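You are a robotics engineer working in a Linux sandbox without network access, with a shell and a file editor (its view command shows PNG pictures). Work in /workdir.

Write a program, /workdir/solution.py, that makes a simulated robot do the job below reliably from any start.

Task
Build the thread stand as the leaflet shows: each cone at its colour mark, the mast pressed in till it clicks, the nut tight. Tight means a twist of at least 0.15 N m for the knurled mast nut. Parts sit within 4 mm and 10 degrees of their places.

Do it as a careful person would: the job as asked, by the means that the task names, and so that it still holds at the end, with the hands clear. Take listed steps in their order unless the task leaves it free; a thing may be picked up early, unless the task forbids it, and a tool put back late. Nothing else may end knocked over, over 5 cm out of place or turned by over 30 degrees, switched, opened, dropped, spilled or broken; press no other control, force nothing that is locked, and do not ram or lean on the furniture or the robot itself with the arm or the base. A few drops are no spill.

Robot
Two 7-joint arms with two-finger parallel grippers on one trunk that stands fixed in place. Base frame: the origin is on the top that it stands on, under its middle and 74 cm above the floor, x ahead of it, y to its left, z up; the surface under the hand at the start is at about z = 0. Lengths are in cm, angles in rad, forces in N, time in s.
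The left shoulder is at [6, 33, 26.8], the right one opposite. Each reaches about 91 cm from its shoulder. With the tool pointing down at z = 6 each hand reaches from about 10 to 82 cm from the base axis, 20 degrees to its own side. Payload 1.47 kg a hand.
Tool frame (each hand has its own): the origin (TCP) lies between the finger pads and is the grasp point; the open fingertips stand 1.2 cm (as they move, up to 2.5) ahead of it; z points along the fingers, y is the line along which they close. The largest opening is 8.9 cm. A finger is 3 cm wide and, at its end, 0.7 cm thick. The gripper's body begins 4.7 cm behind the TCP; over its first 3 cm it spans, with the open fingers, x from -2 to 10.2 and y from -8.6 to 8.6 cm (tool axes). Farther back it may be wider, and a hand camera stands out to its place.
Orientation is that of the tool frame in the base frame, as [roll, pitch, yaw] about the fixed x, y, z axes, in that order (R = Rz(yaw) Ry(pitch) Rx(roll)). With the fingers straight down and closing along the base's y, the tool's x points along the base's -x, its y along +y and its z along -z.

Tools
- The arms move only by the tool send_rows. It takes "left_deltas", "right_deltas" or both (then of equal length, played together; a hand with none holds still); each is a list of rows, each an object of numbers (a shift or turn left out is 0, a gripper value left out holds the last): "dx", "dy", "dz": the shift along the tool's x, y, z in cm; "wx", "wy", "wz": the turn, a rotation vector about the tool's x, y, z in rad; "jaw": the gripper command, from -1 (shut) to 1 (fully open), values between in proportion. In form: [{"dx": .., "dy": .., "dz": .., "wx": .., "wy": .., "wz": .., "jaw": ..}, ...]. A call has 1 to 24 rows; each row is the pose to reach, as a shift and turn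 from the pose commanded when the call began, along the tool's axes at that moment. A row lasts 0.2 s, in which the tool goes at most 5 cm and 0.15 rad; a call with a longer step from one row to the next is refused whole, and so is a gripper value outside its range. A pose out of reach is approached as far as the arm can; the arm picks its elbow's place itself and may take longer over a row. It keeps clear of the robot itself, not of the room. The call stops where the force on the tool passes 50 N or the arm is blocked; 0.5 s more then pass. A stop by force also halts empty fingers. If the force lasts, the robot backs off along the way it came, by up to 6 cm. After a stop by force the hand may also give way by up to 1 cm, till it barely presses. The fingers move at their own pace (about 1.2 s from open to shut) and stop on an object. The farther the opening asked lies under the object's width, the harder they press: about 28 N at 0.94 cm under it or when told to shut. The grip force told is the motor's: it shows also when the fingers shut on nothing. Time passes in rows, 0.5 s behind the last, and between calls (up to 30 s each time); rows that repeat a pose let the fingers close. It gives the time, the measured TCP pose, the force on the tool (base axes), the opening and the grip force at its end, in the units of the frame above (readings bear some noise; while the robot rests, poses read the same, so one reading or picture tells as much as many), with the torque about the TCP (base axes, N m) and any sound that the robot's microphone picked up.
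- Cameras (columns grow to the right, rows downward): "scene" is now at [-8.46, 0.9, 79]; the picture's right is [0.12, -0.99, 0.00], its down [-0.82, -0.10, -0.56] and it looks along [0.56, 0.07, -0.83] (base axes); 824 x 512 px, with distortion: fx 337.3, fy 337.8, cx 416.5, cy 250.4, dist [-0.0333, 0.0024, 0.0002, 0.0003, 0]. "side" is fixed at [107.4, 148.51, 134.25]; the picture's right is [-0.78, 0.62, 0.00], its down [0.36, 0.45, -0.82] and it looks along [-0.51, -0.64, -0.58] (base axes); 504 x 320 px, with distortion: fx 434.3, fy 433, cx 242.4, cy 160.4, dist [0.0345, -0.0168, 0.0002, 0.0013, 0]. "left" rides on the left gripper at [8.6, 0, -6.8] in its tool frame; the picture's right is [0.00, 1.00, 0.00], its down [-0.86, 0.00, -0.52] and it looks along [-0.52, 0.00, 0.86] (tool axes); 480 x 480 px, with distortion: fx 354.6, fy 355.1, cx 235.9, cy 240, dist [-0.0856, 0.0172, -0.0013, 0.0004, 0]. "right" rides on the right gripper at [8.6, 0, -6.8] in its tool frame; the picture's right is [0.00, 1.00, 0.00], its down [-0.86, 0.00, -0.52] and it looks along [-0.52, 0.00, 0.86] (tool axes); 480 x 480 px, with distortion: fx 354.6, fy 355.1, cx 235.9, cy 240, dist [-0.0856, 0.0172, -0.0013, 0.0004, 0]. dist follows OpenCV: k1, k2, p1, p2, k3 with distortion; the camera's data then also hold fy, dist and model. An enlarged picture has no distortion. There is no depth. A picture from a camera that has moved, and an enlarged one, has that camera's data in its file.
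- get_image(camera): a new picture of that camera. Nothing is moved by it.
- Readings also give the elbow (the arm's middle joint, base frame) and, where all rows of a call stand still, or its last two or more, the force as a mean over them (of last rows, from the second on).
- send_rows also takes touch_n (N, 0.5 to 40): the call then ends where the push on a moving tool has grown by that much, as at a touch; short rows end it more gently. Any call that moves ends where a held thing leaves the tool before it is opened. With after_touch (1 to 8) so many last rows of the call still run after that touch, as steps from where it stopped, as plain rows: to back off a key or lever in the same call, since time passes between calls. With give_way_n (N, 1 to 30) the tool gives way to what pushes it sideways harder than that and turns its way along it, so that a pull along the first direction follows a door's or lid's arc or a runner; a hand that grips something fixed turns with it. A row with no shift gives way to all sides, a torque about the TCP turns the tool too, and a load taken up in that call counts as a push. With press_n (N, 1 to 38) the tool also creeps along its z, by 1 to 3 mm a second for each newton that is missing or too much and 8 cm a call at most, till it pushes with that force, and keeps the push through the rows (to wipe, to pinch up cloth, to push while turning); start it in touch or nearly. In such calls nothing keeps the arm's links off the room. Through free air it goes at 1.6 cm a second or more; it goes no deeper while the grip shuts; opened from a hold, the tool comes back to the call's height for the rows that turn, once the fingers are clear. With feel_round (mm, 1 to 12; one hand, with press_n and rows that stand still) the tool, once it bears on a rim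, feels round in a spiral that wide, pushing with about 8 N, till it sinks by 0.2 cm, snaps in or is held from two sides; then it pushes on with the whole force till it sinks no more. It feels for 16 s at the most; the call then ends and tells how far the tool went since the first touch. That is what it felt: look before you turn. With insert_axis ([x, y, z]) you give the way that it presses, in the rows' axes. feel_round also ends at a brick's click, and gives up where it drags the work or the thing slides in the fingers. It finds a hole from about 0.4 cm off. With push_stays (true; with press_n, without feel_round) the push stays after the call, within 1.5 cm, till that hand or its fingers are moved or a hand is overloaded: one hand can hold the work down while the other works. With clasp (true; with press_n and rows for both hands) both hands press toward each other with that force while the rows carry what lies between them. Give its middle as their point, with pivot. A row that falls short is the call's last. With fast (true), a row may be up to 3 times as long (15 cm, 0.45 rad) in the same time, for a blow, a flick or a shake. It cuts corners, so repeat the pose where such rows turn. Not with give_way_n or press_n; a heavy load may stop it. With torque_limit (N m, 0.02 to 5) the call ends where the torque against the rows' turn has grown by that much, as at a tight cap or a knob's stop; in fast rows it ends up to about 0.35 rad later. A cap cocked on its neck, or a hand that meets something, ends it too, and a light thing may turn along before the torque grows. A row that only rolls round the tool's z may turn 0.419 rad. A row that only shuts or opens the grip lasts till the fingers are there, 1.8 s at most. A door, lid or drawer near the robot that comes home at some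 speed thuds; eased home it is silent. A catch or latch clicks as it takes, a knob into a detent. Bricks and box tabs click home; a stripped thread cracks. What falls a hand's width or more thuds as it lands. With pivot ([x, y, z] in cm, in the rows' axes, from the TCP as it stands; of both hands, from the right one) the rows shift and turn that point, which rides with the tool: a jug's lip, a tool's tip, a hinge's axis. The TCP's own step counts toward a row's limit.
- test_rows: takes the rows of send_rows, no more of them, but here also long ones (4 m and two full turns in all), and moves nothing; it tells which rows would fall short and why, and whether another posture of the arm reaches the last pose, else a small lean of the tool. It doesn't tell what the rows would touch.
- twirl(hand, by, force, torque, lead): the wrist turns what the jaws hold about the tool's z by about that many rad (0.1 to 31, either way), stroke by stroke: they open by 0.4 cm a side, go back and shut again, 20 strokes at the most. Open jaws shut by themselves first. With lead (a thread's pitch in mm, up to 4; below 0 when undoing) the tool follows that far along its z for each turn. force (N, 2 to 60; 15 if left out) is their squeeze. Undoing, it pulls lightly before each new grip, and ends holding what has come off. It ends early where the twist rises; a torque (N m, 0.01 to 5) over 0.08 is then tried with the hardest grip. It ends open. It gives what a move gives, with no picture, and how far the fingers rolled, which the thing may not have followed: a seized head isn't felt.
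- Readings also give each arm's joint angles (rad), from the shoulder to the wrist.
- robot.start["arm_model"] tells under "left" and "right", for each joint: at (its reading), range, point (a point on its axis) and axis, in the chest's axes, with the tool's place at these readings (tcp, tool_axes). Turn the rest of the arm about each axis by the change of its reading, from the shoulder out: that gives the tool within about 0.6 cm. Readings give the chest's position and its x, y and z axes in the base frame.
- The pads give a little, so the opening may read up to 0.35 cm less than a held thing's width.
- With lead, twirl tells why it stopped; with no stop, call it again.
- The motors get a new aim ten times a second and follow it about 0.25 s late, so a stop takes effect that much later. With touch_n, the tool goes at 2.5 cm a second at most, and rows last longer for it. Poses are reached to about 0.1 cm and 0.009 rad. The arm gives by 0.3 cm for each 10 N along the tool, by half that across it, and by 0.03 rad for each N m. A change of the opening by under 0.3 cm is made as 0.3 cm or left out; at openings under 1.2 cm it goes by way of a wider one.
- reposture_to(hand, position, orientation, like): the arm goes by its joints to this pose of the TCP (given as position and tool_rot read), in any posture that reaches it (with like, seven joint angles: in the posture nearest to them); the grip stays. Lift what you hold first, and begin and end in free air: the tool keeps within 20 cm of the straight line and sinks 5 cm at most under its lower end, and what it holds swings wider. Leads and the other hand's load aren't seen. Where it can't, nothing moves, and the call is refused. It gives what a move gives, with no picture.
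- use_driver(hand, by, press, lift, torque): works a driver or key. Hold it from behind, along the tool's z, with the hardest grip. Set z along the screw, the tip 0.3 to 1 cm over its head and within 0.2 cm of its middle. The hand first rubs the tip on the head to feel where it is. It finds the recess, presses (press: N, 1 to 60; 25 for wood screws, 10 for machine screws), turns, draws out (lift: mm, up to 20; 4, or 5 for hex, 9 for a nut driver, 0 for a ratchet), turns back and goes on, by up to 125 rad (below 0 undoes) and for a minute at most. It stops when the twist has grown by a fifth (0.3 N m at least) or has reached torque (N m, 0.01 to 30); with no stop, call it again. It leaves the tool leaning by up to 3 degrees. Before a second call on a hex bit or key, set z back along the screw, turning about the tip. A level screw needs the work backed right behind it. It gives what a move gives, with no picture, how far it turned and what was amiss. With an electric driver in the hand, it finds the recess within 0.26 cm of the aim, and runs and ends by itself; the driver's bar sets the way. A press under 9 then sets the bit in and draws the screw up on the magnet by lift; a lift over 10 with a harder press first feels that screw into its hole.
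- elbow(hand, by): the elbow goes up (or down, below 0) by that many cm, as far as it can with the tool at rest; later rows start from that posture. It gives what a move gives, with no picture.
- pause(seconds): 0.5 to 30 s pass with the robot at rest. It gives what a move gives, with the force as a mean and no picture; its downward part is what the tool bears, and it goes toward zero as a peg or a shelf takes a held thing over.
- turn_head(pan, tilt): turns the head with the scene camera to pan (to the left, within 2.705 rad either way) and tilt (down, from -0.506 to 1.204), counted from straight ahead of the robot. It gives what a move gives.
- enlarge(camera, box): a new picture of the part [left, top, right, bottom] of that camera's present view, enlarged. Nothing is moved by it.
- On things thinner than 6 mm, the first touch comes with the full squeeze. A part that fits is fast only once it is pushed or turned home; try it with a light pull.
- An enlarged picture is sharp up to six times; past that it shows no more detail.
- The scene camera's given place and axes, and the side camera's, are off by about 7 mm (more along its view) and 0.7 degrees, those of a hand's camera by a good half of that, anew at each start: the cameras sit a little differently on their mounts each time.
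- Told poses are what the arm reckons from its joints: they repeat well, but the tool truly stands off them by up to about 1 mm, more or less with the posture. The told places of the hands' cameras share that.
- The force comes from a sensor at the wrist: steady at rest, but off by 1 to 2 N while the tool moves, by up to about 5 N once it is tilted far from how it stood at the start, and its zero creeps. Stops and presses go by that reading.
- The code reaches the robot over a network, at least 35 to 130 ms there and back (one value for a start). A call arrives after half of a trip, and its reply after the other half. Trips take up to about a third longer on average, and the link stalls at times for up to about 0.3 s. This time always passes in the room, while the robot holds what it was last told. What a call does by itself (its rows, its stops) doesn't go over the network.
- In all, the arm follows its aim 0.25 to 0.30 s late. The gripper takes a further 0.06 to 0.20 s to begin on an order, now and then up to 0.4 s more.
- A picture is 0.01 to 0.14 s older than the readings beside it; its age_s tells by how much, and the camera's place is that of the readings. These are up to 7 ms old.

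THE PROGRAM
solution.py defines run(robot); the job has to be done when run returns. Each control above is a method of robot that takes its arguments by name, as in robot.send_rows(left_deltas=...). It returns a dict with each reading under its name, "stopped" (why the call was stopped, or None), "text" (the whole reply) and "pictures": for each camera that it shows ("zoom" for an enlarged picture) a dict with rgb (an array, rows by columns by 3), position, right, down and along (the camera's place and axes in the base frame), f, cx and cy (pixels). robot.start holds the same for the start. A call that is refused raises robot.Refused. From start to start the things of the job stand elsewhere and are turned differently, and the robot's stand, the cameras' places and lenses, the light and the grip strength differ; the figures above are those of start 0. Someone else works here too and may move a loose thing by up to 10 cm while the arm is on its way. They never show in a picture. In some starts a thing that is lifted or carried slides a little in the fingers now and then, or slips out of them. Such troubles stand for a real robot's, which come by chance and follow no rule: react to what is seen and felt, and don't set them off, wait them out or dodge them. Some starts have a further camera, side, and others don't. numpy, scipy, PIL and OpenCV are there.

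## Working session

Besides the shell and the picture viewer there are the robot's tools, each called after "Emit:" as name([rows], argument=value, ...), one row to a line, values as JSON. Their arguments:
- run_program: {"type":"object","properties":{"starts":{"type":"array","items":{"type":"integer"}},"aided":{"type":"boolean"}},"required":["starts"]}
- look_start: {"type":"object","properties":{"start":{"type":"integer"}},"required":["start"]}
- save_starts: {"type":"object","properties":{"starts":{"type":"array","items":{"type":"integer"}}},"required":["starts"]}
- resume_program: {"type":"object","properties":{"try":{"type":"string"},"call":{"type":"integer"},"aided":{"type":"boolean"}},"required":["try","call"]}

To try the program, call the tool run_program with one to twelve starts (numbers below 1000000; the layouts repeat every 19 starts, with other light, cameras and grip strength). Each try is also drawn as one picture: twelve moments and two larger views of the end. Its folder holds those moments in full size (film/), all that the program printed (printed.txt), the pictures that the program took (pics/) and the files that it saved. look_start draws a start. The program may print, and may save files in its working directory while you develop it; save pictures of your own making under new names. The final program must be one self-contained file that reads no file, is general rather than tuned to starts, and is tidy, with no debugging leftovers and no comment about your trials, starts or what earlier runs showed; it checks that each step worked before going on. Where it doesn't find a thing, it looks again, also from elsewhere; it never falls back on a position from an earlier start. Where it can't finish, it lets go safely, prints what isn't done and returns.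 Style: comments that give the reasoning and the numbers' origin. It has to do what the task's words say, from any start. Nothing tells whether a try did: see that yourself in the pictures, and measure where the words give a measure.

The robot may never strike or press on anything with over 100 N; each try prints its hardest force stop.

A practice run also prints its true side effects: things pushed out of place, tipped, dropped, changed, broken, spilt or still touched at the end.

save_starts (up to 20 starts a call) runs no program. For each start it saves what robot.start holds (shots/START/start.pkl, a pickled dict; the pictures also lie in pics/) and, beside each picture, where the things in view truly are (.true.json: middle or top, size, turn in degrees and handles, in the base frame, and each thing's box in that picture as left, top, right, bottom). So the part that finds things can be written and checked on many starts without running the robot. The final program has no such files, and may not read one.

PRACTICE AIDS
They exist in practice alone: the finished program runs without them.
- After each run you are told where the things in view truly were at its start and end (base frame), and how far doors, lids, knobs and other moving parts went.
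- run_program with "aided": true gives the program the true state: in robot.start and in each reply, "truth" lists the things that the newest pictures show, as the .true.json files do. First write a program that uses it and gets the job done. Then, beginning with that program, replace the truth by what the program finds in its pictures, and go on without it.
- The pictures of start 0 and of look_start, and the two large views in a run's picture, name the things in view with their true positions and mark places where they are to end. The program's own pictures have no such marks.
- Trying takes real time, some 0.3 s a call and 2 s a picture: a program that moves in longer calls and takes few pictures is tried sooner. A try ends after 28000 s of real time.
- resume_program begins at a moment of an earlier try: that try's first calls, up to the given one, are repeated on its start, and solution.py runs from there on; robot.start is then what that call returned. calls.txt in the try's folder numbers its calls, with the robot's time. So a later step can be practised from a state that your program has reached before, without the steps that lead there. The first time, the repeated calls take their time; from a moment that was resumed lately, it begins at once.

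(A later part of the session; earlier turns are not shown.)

```bash
cd /workdir; ls -la . src dev; wc -l src/*.py
```

```text
.:
total 88
drwxr-xr-x  9 agent agent  4096 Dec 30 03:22 .
drwxr-xr-x 22 root  root   4096 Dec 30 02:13 ..
drwxr-xr-x  2 agent agent  4096 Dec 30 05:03 dev
drwxr-xr-x  2 agent agent  4096 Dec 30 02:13 pics
drwxr-xr-x 27 agent agent  4096 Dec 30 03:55 runs
drwxr-xr-x 21 agent agent  4096 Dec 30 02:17 shots
-rw-r--r--  1 agent agent 46880 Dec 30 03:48 solution.py
drwxr-xr-x  2 agent agent  4096 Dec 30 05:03 src
drwxr-xr-x  3 agent agent  4096 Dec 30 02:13 start0
drwxr-xr-x  2 agent agent  4096 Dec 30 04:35 tmp

dev:
total 160
drwxr-xr-x 2 agent agent  4096 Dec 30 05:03 .
drwxr-xr-x 9 agent agent  4096 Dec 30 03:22 ..
-rw-r--r-- 1 agent agent   340 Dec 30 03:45 build.py
-rw-r--r-- 1 agent agent  2873 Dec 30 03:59 bundle.py
-rw-r--r-- 1 agent agent 46745 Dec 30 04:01 cal.pkl
-rw-r--r-- 1 agent agent   384 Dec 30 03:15 cal4.npy
-rw-r--r-- 1 agent agent  4037 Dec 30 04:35 core.py
-rw-r--r-- 1 agent agent  2204 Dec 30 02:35 lib0.py
-rw-r--r-- 1 agent agent   679 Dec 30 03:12 m1.py
-rw-r--r-- 1 agent agent  2367 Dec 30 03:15 m2.py
-rw-r--r-- 1 agent agent   818 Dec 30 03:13 m3.py
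-rw-r--r-- 1 agent agent   623 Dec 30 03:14 m4.py
-rw-r--r-- 1 agent agent  3225 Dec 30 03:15 m5.py
-rw-r--r-- 1 agent agent  1562 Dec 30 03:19 m6.py
-rw-r--r-- 1 agent agent  1023 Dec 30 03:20 m7.py
-rw-r--r-- 1 agent agent  4379 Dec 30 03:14 meas.py
-rw-r--r-- 1 agent agent   733 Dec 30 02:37 mont.py
-rw-r--r-- 1 agent agent  1172 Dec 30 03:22 t_arm.py
-rw-r--r-- 1 agent agent  1339 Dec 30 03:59 t_base.py
-rw-r--r-- 1 agent agent  1862 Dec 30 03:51 t_cal.py
-rw-r--r-- 1 agent agent  1502 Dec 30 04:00 t_cal2.py
-rw-r--r-- 1 agent agent  1869 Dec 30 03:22 t_carve.py
-rw-r--r-- 1 agent agent  2679 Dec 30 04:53 t_find.py
-rw-r--r-- 1 agent agent   682 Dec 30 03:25 t_leaf.py
-rw-r--r-- 1 agent agent   934 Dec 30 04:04 t_plan.py
-rw-r--r-- 1 agent agent  1769 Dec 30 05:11 t_plan2.py
-rw-r--r-- 1 agent agent   546 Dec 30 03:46 x_common.py
-rw-r--r-- 1 agent agent  2091 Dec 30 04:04 x_survey.py

src:
total 96
drwxr-xr-x 2 agent agent  4096 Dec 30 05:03 .
drwxr-xr-x 9 agent agent  4096 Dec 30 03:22 ..
-rw-r--r-- 1 agent agent  2398 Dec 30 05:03 a_geometry.py
-rw-r--r-- 1 agent agent  8760 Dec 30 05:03 b_shapes.py
-rw-r--r-- 1 agent agent 13240 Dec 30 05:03 c_vision.py
-rw-r--r-- 1 agent agent  8503 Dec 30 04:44 d_arm.py
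-rw-r--r-- 1 agent agent 14557 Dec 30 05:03 e_hand.py
-rw-r--r-- 1 agent agent 12726 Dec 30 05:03 f_find.py
-rw-r--r-- 1 agent agent  9277 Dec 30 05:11 g_plan.py
   90 src/a_geometry.py
  163 src/b_shapes.py
  248 src/c_vision.py
  158 src/d_arm.py
  300 src/e_hand.py
  234 src/f_find.py
  183 src/g_plan.py
 1376 total
```

```bash
cd /workdir; cat src/a_geometry.py src/b_shapes.py
```

```text
import itertools
from collections import namedtuple
from contextlib import contextmanager
from functools import lru_cache

import cv2
import numpy as np
from scipy.ndimage import gaussian_filter1d, maximum_filter
from scipy.optimize import least_squares
from scipy.sparse.csgraph import dijkstra
from scipy.spatial.transform import Rotation

UP = np.array([0.0, 0.0, 1.0])
TAU = 2 * np.pi


# ---------------------------------------------------------------------------
# Geometry. Lengths are in cm, angles in rad, poses are 4 x 4 matrices.
# ---------------------------------------------------------------------------

def spin(axis, angle):
    """Rotation matrices about axis 0, 1 or 2, for one angle or an array."""
    angle = np.asarray(angle, float)
    i, j = (axis + 1) % 3, (axis + 2) % 3
    out = np.zeros(angle.shape + (3, 3))
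    out[..., axis, axis] = 1
    out[..., i, i] = out[..., j, j] = np.cos(angle)
    out[..., j, i] = np.sin(angle)
    out[..., i, j] = -np.sin(angle)
    return out


def pose(place=(0, 0, 0), turn=None):
    out = np.eye(4)
    out[:3, 3] = place
    if turn is not None:
        out[:3, :3] = turn
    return out


def inverse(T):
    return pose(-T[:3, :3].T @ T[:3, 3], T[:3, :3].T)


def apply(T, points):
    return np.asarray(points, float) @ T[:3, :3].T + T[:3, 3]


def undo(T, points):
    return (np.asarray(points, float) - T[:3, 3]) @ T[:3, :3]


def shifted(T, by):
    out = T.copy()
    out[..., :3, 3] += by
    return out


def twist(six):
    """The pose given by a shift and a rotation vector."""
    return pose(six[:3], cv2.Rodrigues(np.array(six[3:6], float))[0])


def about(frame, six):
    """The move given by a shift along, and a turn about, a frame's axes."""
    return frame @ twist(six) @ inverse(frame)


def untwist(T):
    return np.r_[T[:3, 3], Rotation.from_matrix(T[:3, :3]).as_rotvec()]


def unit(v):
    return v / (np.linalg.norm(v, axis=-1, keepdims=True) + 1e-12)


def angle_between(a, b):
    return float(np.arccos(np.clip(unit(a) @ unit(b), -1, 1)))


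def least_turn(a, b):
    """The smallest rotation that takes direction a to direction b."""
    axis = np.cross(a, b)
    if np.linalg.norm(axis) < 1e-6:
        axis = np.cross(a, [0.6, 0.8, 0.1])
    return twist(np.r_[0, 0, 0, unit(axis) * angle_between(a, b)])[:3, :3]


def between(A, B, share):
    return A @ twist(share * untwist(inverse(A) @ B))


# ---------------------------------------------------------------------------
# The things of the job, as tubes and boxes. One description serves to find a
# thing in a picture, to tell what hides it, and to keep the hands off it.
# ---------------------------------------------------------------------------

Tube = namedtuple("Tube", "z0 z1 r0 r1 bore")     # round the thing's z
Box = namedtuple("Box", "size centre")
AROUND = spin(2, np.arange(8) * TAU / 8)[:, 0]
EDGE_STEP = 0.22       # spacing of the points that stand for an edge


def circle(radius, centre):
    a = np.linspace(0, TAU, int(np.clip(TAU * radius / EDGE_STEP, 16, 48)), endpoint=False)
    return np.c_[centre + radius * np.c_[np.cos(a), np.sin(a), 0 * a], -np.sin(a), np.cos(a), 0 * a]


def line(p, q):
    """Points along an edge, each with the edge's direction. The ends are left
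    out, where a picture blurs one edge into the next."""
    p, q = np.array(p, float), np.array(q, float)
    count = int(np.clip(np.linalg.norm(q - p) / EDGE_STEP, 2, 28))
    share = (np.arange(count)[:, None] + 1) / (count + 1)
    return np.c_[p + share * (q - p), np.tile(unit(q - p), (count, 1))]


def rectangle(size, centre):
    c = [np.add(centre, [sx * size[0] / 2, sy * size[1] / 2, 0]) for sx, sy in ((1, 1), (-1, 1), (-1, -1), (1, -1))]
    return np.vstack([line(c[i - 1], c[i]) for i in range(4)])


class Shape:
    def __init__(self, colour="", tubes=(), boxes=(), marks=()):
        """The first tube or box has the colour; marks are further edges."""
        self.colour, self.tubes, self.boxes = colour, tubes, boxes
        edges, fill, hull = list(marks), [], []
        for b in boxes:
            signs = np.array(list(itertools.product((-1, 1), repeat=3)))
            corners = b.centre + signs * np.divide(b.size, 2)
            hull.append(corners)
            edges += [line(corners[i], corners[j]) for i, j in itertools.combinations(range(8), 2)
                      if (signs[i] != signs[j]).sum() == 1]
            ticks = [np.linspace(0.8 - side / 2, side / 2 - 0.8, min(int(side / 1.5), 7)) if side > 3 else [0]
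                     for side in b.size]
            fill.append(np.array(list(itertools.product(*ticks))) + b.centre)
        for t in tubes:
            for z, r in ((t.z0, t.r0), (t.z1, t.r1)):
                edges += [circle(v, (0, 0, z)) for v in (r, t.bore) if v]
                hull.append(circle(r, (0, 0, z))[:, :3])
            levels = np.linspace(0, 1, int(t.z1 - t.z0) // 2 + 3)[1:-1]
            fill.append(np.vstack([(t.z0 + share * (t.z1 - t.z0)) * UP + 0.75 * (t.r0 + share * (t.r1 - t.r0)) * AROUND
                                   for share in levels]))
        self.hull = np.vstack(hull)
        self.middle = (self.hull.min(0) + self.hull.max(0)) / 2
        self.radius = np.linalg.norm(self.hull - self.middle, axis=1).max()
        self.fixed_edges = np.vstack(edges)
        self.core = fill[0]              # points that show the colour from any side
        flanks = [np.linspace(t.r0 * out + t.z0 * UP, t.r1 * out + t.z1 * UP, 9) for t in tubes for out in AROUND]
        points = np.vstack([self.hull, self.fixed_edges[:, :3], *flanks])
        self.points = points[np.unique(np.round(points / 0.7), axis=0, return_index=True)[1]]

    def distance(self, points):
        """Signed distance of points, given in the shape's frame."""
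        x, y, z = points[..., 0], points[..., 1], points[..., 2]
        best = np.full(z.shape, np.inf)
        r = np.hypot(x, y) if self.tubes else None
        for t in self.tubes:
            side = r - np.interp(z, (t.z0, t.z1), (t.r0, t.r1))
            if t.bore:
                side = np.maximum(side, t.bore - r)
            end = np.maximum(t.z0 - z, z - t.z1)
            best = np.minimum(best, np.where((side > 0) & (end > 0), np.hypot(side, end), np.maximum(side, end)))
        for b in self.boxes:
            dx, dy, dz = (abs(v - c) - s / 2 for v, c, s in zip((x, y, z), b.centre, b.size))
            outside = np.sqrt(np.maximum(dx, 0) ** 2 + np.maximum(dy, 0) ** 2 + np.maximum(dz, 0) ** 2)
            best = np.minimum(best, outside + np.minimum(np.maximum(np.maximum(dx, dy), dz), 0))
        return best

    def hides(self, points, eye, margin):
        """Which points lie behind the shape, swollen by margin, for this eye."""
        rays = unit(eye - points)
        nearest = ((self.middle - points) * rays).sum(1)
        miss = np.linalg.norm(points + nearest[:, None] * rays - self.middle, axis=1)
        half = np.sqrt(np.maximum((self.radius + abs(margin)) ** 2 - miss ** 2, 0))
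        at, end = np.maximum(nearest - half, 0.03), nearest + half
        hidden, going = np.zeros(len(points), bool), np.flatnonzero((half > 0) & (end > 0))
        while len(going):
            gap = self.distance(points[going] + at[going, None] * rays[going]) - margin
            hidden[going] = gap < 0
            at[going] += np.maximum(gap, 0.1)
            going = going[(gap >= 0) & (at[going] < end[going])]
        return hidden

    def edges(self, eye):
        """The edges and outlines that an eye sees, in the shape's frame."""
        edges = [self.fixed_edges]
        for t in self.tubes:
            # A tube's outline runs where the line of sight grazes its flank.
            graze = (t.r0 + (t.r1 - t.r0) / (t.z1 - t.z0) * (eye[2] - t.z0)) / (np.hypot(*eye[:2]) + 1e-9)
            if abs(graze) < 0.95 and t.z1 - t.z0 > 0.5:
                for a in np.arctan2(eye[1], eye[0]) + np.arccos(graze) * np.array([1, -1]):
                    out = np.array([np.cos(a), np.sin(a), 0])
                    edges.append(line(t.r0 * out + t.z0 * UP, t.r1 * out + t.z1 * UP))
        edges = np.vstack(edges)
        edges = edges[self.distance(edges[:, :3]) > -0.01]
        return edges[~self.hides(edges[:, :3], eye, -0.012)]


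# All sizes were measured in enlarged pictures taken from several sides. Each
# part's frame has its origin in the middle of the face that goes down in the
# finished stand, and its x along the stand.
BASE_TOP, SOCKET_TOP, BOARD_TOP, REST_TOP = 2.1, 3.5, 1.2, 2.4
ROW_Y = 0.5                    # the holes and the socket lie off the base's middle
STATIONS = (-11.0, -4.7, 4.7, 11.0)
MARK_Y = -3.4
CONE_COLOURS = ("red", "yellow", "teal", "pink")
FELT = (28.5, 24.5)            # the lining of a board
CUP_PLACES = [(-11.0, y, BOARD_TOP) for y in (-9.6, -3.2, 3.2, 9.6)]      # in a board's frame
REST_PLACES = [(8.7, y, BOARD_TOP) for y in (-6.5, 6.5)]

SHAPES = {
    "base": Shape("slate", boxes=[Box((29, 9, 1.8), (0, 0, 1.2)), Box((3.22, 2.42, 1.4), (0, ROW_Y, 2.8))],
                  marks=[circle(0.86, (x, ROW_Y, BASE_TOP + 0.03)) for x in STATIONS]
                  + [rectangle((3.2, 1.4), (x, MARK_Y, BASE_TOP + 0.05)) for x in STATIONS]
                  + [rectangle((2.14, 1.34), (0, ROW_Y, SOCKET_TOP))]),
    "pin": Shape("steel", [Tube(0.06, 8.94, 0.5, 0.5, 0)], marks=[circle(0.38, (0, 0, 0)), circle(0.38, (0, 0, 9))]),
    "saucer": Shape("white", [Tube(0, 0.25, 2.6, 2.37, 0.55), Tube(0.03, 1.2, 2.6, 2.6, 2.37)]),
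    "holder": Shape("black", [Tube(0, 3.4, 1.2, 0.85, 0.55)]),
    **{colour: Shape(colour, [Tube(0.72, 7.5, 2.15, 1.56, 0), Tube(0, 0.3, 2.15, 2.15, 1.3),
                              Tube(7.5, 8.2, 0.89, 0.89, 0.6)]) for colour in CONE_COLOURS},
    "mast": Shape("grey", [Tube(17.5, 18.85, 0.3, 0.3, 0)],
                  [Box((1.8, 1.0, 16.5), (0, 0, 8.25)), Box((1.2, 0.8, 1.0), (0, 0, 17.0))]),
    "guide": Shape("slate", boxes=[Box((24.4, 1.8, 0.6), (0, 0, 0.3)), Box((2.8, 2.2, 1.0), (0, 0, 0.5))],
                   marks=[circle(0.62, (x, 0, 0.72)) for x in STATIONS] + [rectangle((1.28, 0.88), (0, 0, 1.0))]),
    "nut": Shape("brass", [Tube(0.8, 1.9, 1.28, 1.28, 0.29), Tube(0, 0.5, 0.78, 0.78, 0.29),
                           Tube(0.48, 0.82, 0.72, 1.25, 0.29)]),
    "board": Shape("felt", boxes=[Box((30, 26, BOARD_TOP), (0, 0, BOARD_TOP / 2))],
                   marks=[rectangle(FELT, (0, 0, BOARD_TOP))]),
    "cup": Shape("brown", [Tube(0, 1.6, 1.1, 1.1, 0.58)]),
    "rest": Shape("brown", boxes=[Box((9.6, 0.95, 1.2), (0, 0, 0.6))]),
    # An A3 sheet on a card. Its frame has x across the sheet and z up along it.
    "leaflet": Shape(boxes=[Box((42, 0.4, 29.7), (0, 0, 14.85))]),
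}


class Thing:
    def __init__(self, kind, place, shape=None):
        self.kind, self.pose, self.shape = kind, place, shape or SHAPES[kind]

    @property
    def middle(self):
        return apply(self.pose, self.shape.middle)

    @property
    def axis(self):
        return self.pose[:3, 2]

    def at(self, place):
        return Thing(self.kind, place, self.shape)

    def distance(self, points):
        return self.shape.distance(undo(self.pose, points))
```

```bash
cd /workdir; cat src/c_vision.py
```

```text
# ---------------------------------------------------------------------------
# Pictures: projecting the shapes, scoring a guess, and fitting it to edges.
# ---------------------------------------------------------------------------

# Ranges of log(red / green), log(blue / green) and log(green), each less the
# bare table's, which takes out a camera's colour cast and brightness. They
# hold nineteen in twenty of the values measured on the parts.
COLOURS = {
    "white": ((-0.14, -0.08), (0.17, 0.26), (-0.15, 0.6)),
    "grey": ((-0.22, -0.10), (0.21, 0.40), (-0.75, 0.1)),
    "steel": ((-0.16, -0.07), (0.15, 0.32), (-0.6, 0.7)),
    "slate": ((-0.18, -0.04), (0.15, 0.35), (-1.25, -0.5)),
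    "black": ((-0.16, -0.03), (0.12, 0.32), (-2.5, -0.95)),
    "wood": ((-0.025, 0.04), (-0.07, 0.04), (-0.6, 0.3)),
    "felt": ((-0.09, -0.035), (0.06, 0.16), (-0.5, 0.1)),
    "brown": ((0.08, 0.17), (-0.14, 0.0), (-0.75, -0.1)),
    "brass": ((-0.08, 0.22), (-0.9, -0.2), (-1.7, 0.6)),
    "red": ((0.40, 1.2), (0.15, 0.5), (-1.7, -0.3)),
    "yellow": ((0.03, 0.2), (-1.1, -0.26), (-0.85, 0.3)),
    "teal": ((-1.3, -0.33), (0.1, 0.32), (-1.2, 0.1)),
    "pink": ((0.12, 0.34), (0.27, 0.52), (-0.9, 0.25)),
}
TABLE = ((24.0, 69.0), (-73.0, 73.0))       # the part of the top that lies before the leaflet


def table_grid(step):
    return np.stack(np.meshgrid(*(np.arange(*span, step) for span in TABLE), 0), -1).reshape(-1, 3)


def sample(image, pixels):
    """Bilinear values of an image at an array of (column, row) places."""
    flat = pixels.reshape(-1, 2).astype(np.float32)
    padded = np.resize(flat, (-(-len(flat) // 1024), 1024, 2))
    values = cv2.remap(image, padded, None, cv2.INTER_LINEAR, borderMode=cv2.BORDER_REPLICATE)
    return values.reshape((-1,) + image.shape[2:])[:len(flat)].reshape(pixels.shape[:-1] + image.shape[2:])


class View:
    """One picture with its camera. mount is that camera's error of place and
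    turn; the array is shared, so a better calibration mends earlier views."""

    def __init__(self, picture, mount, blockers=(), balls=None):
        self.rgb = np.asarray(picture["rgb"], np.float32)
        u, _, vt = np.linalg.svd(np.array([picture["right"], picture["down"], picture["along"]], float).T)
        self.told = pose(picture["position"], u @ vt)
        self.focal = np.array([picture["f"], picture.get("fy", picture["f"])], float)
        # cx and cy count from a pixel's corner, OpenCV from its middle.
        self.centre = np.array([picture["cx"], picture["cy"]], float) - 0.5
        self.dist = np.array(picture.get("dist", np.zeros(5)), float)
        self.mount, self.blockers, self.balls = mount, list(blockers), balls
        self.fields, self.tints, self.liked = {}, None, (None, None)

    @property
    def eye(self):
        return self.told @ twist(self.mount)

    def project(self, points, eye=None):
        p = undo(self.eye if eye is None else eye, points)
        xy = p[..., :2] / np.maximum(p[..., 2:], 1e-3)
        if self.dist.any():
            k1, k2, p1, p2, k3 = self.dist
            x, y = xy[..., 0], xy[..., 1]
            r = np.minimum(x * x + y * y, 2.5)
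            gain = 1 + r * (k1 + r * (k2 + r * k3))
            xy = np.stack([x * gain + 2 * p1 * x * y + p2 * (r + 2 * x * x),
                           y * gain + 2 * p2 * x * y + p1 * (r + 2 * y * y)], -1)
        return xy * self.focal + self.centre

    def ground(self, pixels, height):
        """Where the rays through these pixels meet the level at that height."""
        K = np.array([[self.focal[0], 0, self.centre[0]], [0, self.focal[1], self.centre[1]], [0, 0, 1]])
        xy = cv2.undistortPoints(np.array(pixels, float).reshape(-1, 1, 2), K, self.dist).reshape(-1, 2)
        eye = self.eye
        rays = np.c_[xy, np.ones(len(xy))] @ eye[:3, :3].T
        return eye[:3, 3] + rays * ((height - eye[2, 3]) / np.minimum(rays[:, 2], -1e-3))[:, None]

    def scale(self, point):
        """Pixels for each cm at this point."""
        return self.focal[0] / max(undo(self.eye, point)[2], 1.0)

    def inside(self, pixels, border=4):
        return (pixels >= border).all(-1) & (pixels < np.array(self.rgb.shape[1::-1]) - border).all(-1)

    def shows(self, points, others=()):
        """Which points lie in the picture, clear of the robot and of others."""
        eye = self.eye[:3, 3]
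        seen = self.inside(self.project(points))
        for thing in (*self.blockers, *others):
            seen[seen] = ~thing.shape.hides(undo(thing.pose, points[seen]), undo(thing.pose, eye), 0.06)
        if self.balls is not None and seen.any():
            rays, to_balls = unit(points[seen] - eye), self.balls[:, :3] - eye
            along = rays @ to_balls.T
            crossed = (to_balls ** 2).sum(1) - along ** 2 < self.balls[:, 3] ** 2
            nearer = along < np.linalg.norm(points[seen] - eye, axis=1)[:, None]
            seen[seen] = ~(crossed & nearer & (along > 0)).any(1)
        return seen

    def edges(self, thing, others=()):
        """The thing's edge points that this picture can show, in its frame."""
        edges = thing.shape.edges(undo(thing.pose, self.eye[:3, 3]))
        return edges[self.shows(apply(thing.pose, edges[:, :3]), others)]

    def outline(self, place, edges):
        """Pixels of edge points, and the unit normals of the edges there."""
        at = self.project(apply(place, edges[:, :3]))
        way = unit(self.project(apply(place, edges[:, :3] + 0.01 * edges[:, 3:])) - at)
        return at, np.c_[-way[:, 1], way[:, 0]]

    def likeness(self, colour):
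        """For each pixel, from 0 to 1, how well it has that colour."""
        if self.tints is None:
            level = np.log(cv2.GaussianBlur(self.rgb, (0, 0), 1.0) + 10)
            tints = np.stack([level[..., 0] - level[..., 1], level[..., 2] - level[..., 1], level[..., 1]], -1)
            places = table_grid(1.5)
            places = places[self.shows(places)]
            top = sample(tints, self.project(places)) if len(places) > 20 else tints[::9, ::9].reshape(-1, 3)
            # Bare wood is the warmest wide area; only small parts are warmer.
            order = np.argsort(top[:, 0] - top[:, 1])
            self.tints = tints - np.median(top[order[int(0.65 * len(top)):int(0.92 * len(top))]], 0)
        if self.liked[0] != colour:
            low, high = np.array(COLOURS[colour], np.float32).T
            off = np.maximum(np.maximum(low - self.tints, self.tints - high), 0) / np.float32([0.025, 0.035, 0.15])
            self.liked = colour, np.exp(-(off ** 2).sum(2))
        return self.liked[1]

    def field(self, spread):
        """The direction of the edges at each pixel, as a doubled angle so that
        light on dark and dark on light count alike. Its length nears 1 where
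        the brightness steps by well over 5 %, whatever the light."""
        spread = 0.7 * 1.4 ** round(np.log(max(spread, 0.7) / 0.7) / np.log(1.4))
        if spread not in self.fields:
            level = cv2.GaussianBlur(np.log(self.rgb + 20), (0, 0), 0.8)
            gx, gy = (cv2.Sobel(level, -1, dx, 1 - dx, scale=0.125) for dx in (1, 0))
            parts = np.stack([(gx * gx - gy * gy).mean(2), (2 * gx * gy).mean(2), (gx * gx + gy * gy).mean(2)], -1)
            parts = cv2.GaussianBlur(parts, (0, 0), spread)
            self.fields[spread] = parts[..., :2] / (parts[..., 2:] + 0.012 ** 2 / max(spread, 1.0))
        return self.fields[spread]

    def agreement(self, at, normals, spread):
        """For each edge point, from -1 to 1: does an edge run that way there?"""
        doubled = np.stack([normals[..., 0] ** 2 - normals[..., 1] ** 2, 2 * normals[..., 0] * normals[..., 1]], -1)
        return (sample(self.field(spread), at) * doubled).sum(-1) * self.inside(at, 1)

    def nearest_edges(self, at, normals, reach):
        """Search across each edge point for the strongest step within reach
        pixels. Gives the places found and a weight for each, 0 for none."""
        steps = np.arange(-reach - 3, reach + 3.01, 0.5)
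        across = at[:, None] + steps[:, None] * normals[:, None]
        way = np.c_[normals[:, 1], -normals[:, 0]][:, None]
        profile = sum(sample(self.rgb, across + k * way) for k in (-2.0, -0.7, 0.7, 2.0)) / 4
        slope = np.linalg.norm(gaussian_filter1d(profile, 1.4, axis=1, order=1), axis=2)
        contrast = slope / (profile.mean(2) + 20)
        peak = (slope[:, 1:-1] > slope[:, :-2]) & (slope[:, 1:-1] >= slope[:, 2:]) & (abs(steps[1:-1]) <= reach)
        merit = peak * np.sqrt(contrast[:, 1:-1]) * np.exp(-(steps[1:-1] / reach) ** 2)
        rows, i = np.arange(len(at)), merit.argmax(1) + 1
        before, top, after = slope[rows, i - 1], slope[rows, i], slope[rows, i + 1]
        offset = steps[i] + np.clip(0.25 * (before - after) / (before - 2 * top + after - 1e-9), -0.25, 0.25)
        weight = np.clip((contrast[rows, i] - 0.008) / 0.03, 0, 1) * (merit.max(1) > 0)
        return at + offset[:, None] * normals, weight


def support(thing, views, others=()):
    """How well the pictures' edges bear a guess out, from 0 for none to 1, and
    the share of its edges that the best picture shows."""
    values, share = [], 0.0
    for view in views:
        every = thing.shape.edges(undo(thing.pose, view.eye[:3, 3]))
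        edges = every[view.shows(apply(thing.pose, every[:, :3]), others)]
        share = max(share, len(edges) / max(len(every), 1))
        if len(edges):
            values.append(view.agreement(*view.outline(thing.pose, edges), 0.03 * view.scale(thing.middle)))
    return (float(np.concatenate(values).mean()) if values else 0.0), share


def slide(thing, view, reach, others=(), axes=np.eye(3)[:2]):
    """The thing shifted, by up to reach along two axes, to where its edges fit
    the picture best. This takes a guess near enough for fit_edges."""
    scale = view.scale(thing.middle)
    while True:
        edges = view.edges(thing, others)
        if len(edges) < 8:
            return thing
        step = max(reach / 14, 0.03, 0.7 / scale)
        ticks = np.arange(-reach, reach + step / 2, step)
        shifts = np.stack(np.meshgrid(ticks, ticks), -1).reshape(-1, 2) @ axes
        edges = edges[::len(edges) // 250 + 1]
        normals = view.outline(thing.pose, edges)[1]
        at = view.project(apply(thing.pose, edges[:, :3]) + shifts[:, None])
        score = view.agreement(at, normals, 0.6 * step * scale).mean(1)
        thing = thing.at(shifted(thing.pose, shifts[score.argmax()]))
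        if step <= max(0.05, 1 / scale):
            return thing
        reach = 2.5 * step


def fit_edges(sightings, place, sigma, reaches, start=None):
    """Least squares over parameters x, each with its prior spread in sigma.
    sightings are (view, thing, others); place(x, k) gives the k-th sighting's
    eye and the thing's pose. Each round pairs the edge points anew with what
    the picture has within that round's reach (cm)."""
    sigma = np.asarray(sigma, float)
    free = np.flatnonzero(sigma > 0)
    x = np.zeros(len(sigma)) if start is None else start.copy()
    for reach in reaches:
        pairs = []
        for k, (view, thing, others) in enumerate(sightings):
            eye, where = place(x, k)
            # A changed eye is put on the thing, so that the view can stay as it is.
            seen = thing.at(view.eye @ inverse(eye) @ where)
            edges = view.edges(seen, others)
            if len(edges):
                at, normals = view.outline(seen.pose, edges)
                found, weight = view.nearest_edges(at, normals, max(2.0, reach * view.scale(seen.middle)))
                pairs.append((k, view, edges[:, :3], found, normals, weight))
        if not pairs:
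            break

        def misses(x):
            out = []
            for k, view, points, found, normals, _ in pairs:
                eye, where = place(x, k)
                out.append(((view.project(apply(where, points), eye) - found) * normals).sum(1))
            return np.concatenate(out)

        miss, weight = misses(x), np.concatenate([p[-1] for p in pairs])
        if (weight > 0).sum() < 6:
            break
        J = np.stack([(misses(x + 1e-4 * np.eye(len(x))[i]) - miss) / 1e-4 for i in free], 1)
        prior, step = 1 / sigma[free] ** 2, np.zeros(len(free))
        for _ in range(8):
            left = miss + J @ step
            spread = max(0.4, 1.5 * np.median(abs(left[weight > 0])))
            # Neighbouring points err together, so about eight count as one.
            w = weight / (spread ** 2 + left ** 2) / 8
            step = np.linalg.solve(J.T @ (w[:, None] * J) + np.diag(prior), -J.T @ (w * miss) - prior * x[free])
        x[free] += step
    return x


def refine(thing, views, sigma, others=(), reaches=(0.15, 0.1, 0.06, 0.05), axes=None):
    """The thing fitted to the pictures. sigma tells how far it may shift along,
    and turn about, the axes (the base frame's, if none are given)."""
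    frame, eyes = pose(thing.middle, axes), [view.eye for view in views]
    x = fit_edges([(view, thing, others) for view in views],
                  lambda x, k: (eyes[k], about(frame, x) @ thing.pose), sigma, reaches)
    return thing.at(about(frame, x) @ thing.pose)
```

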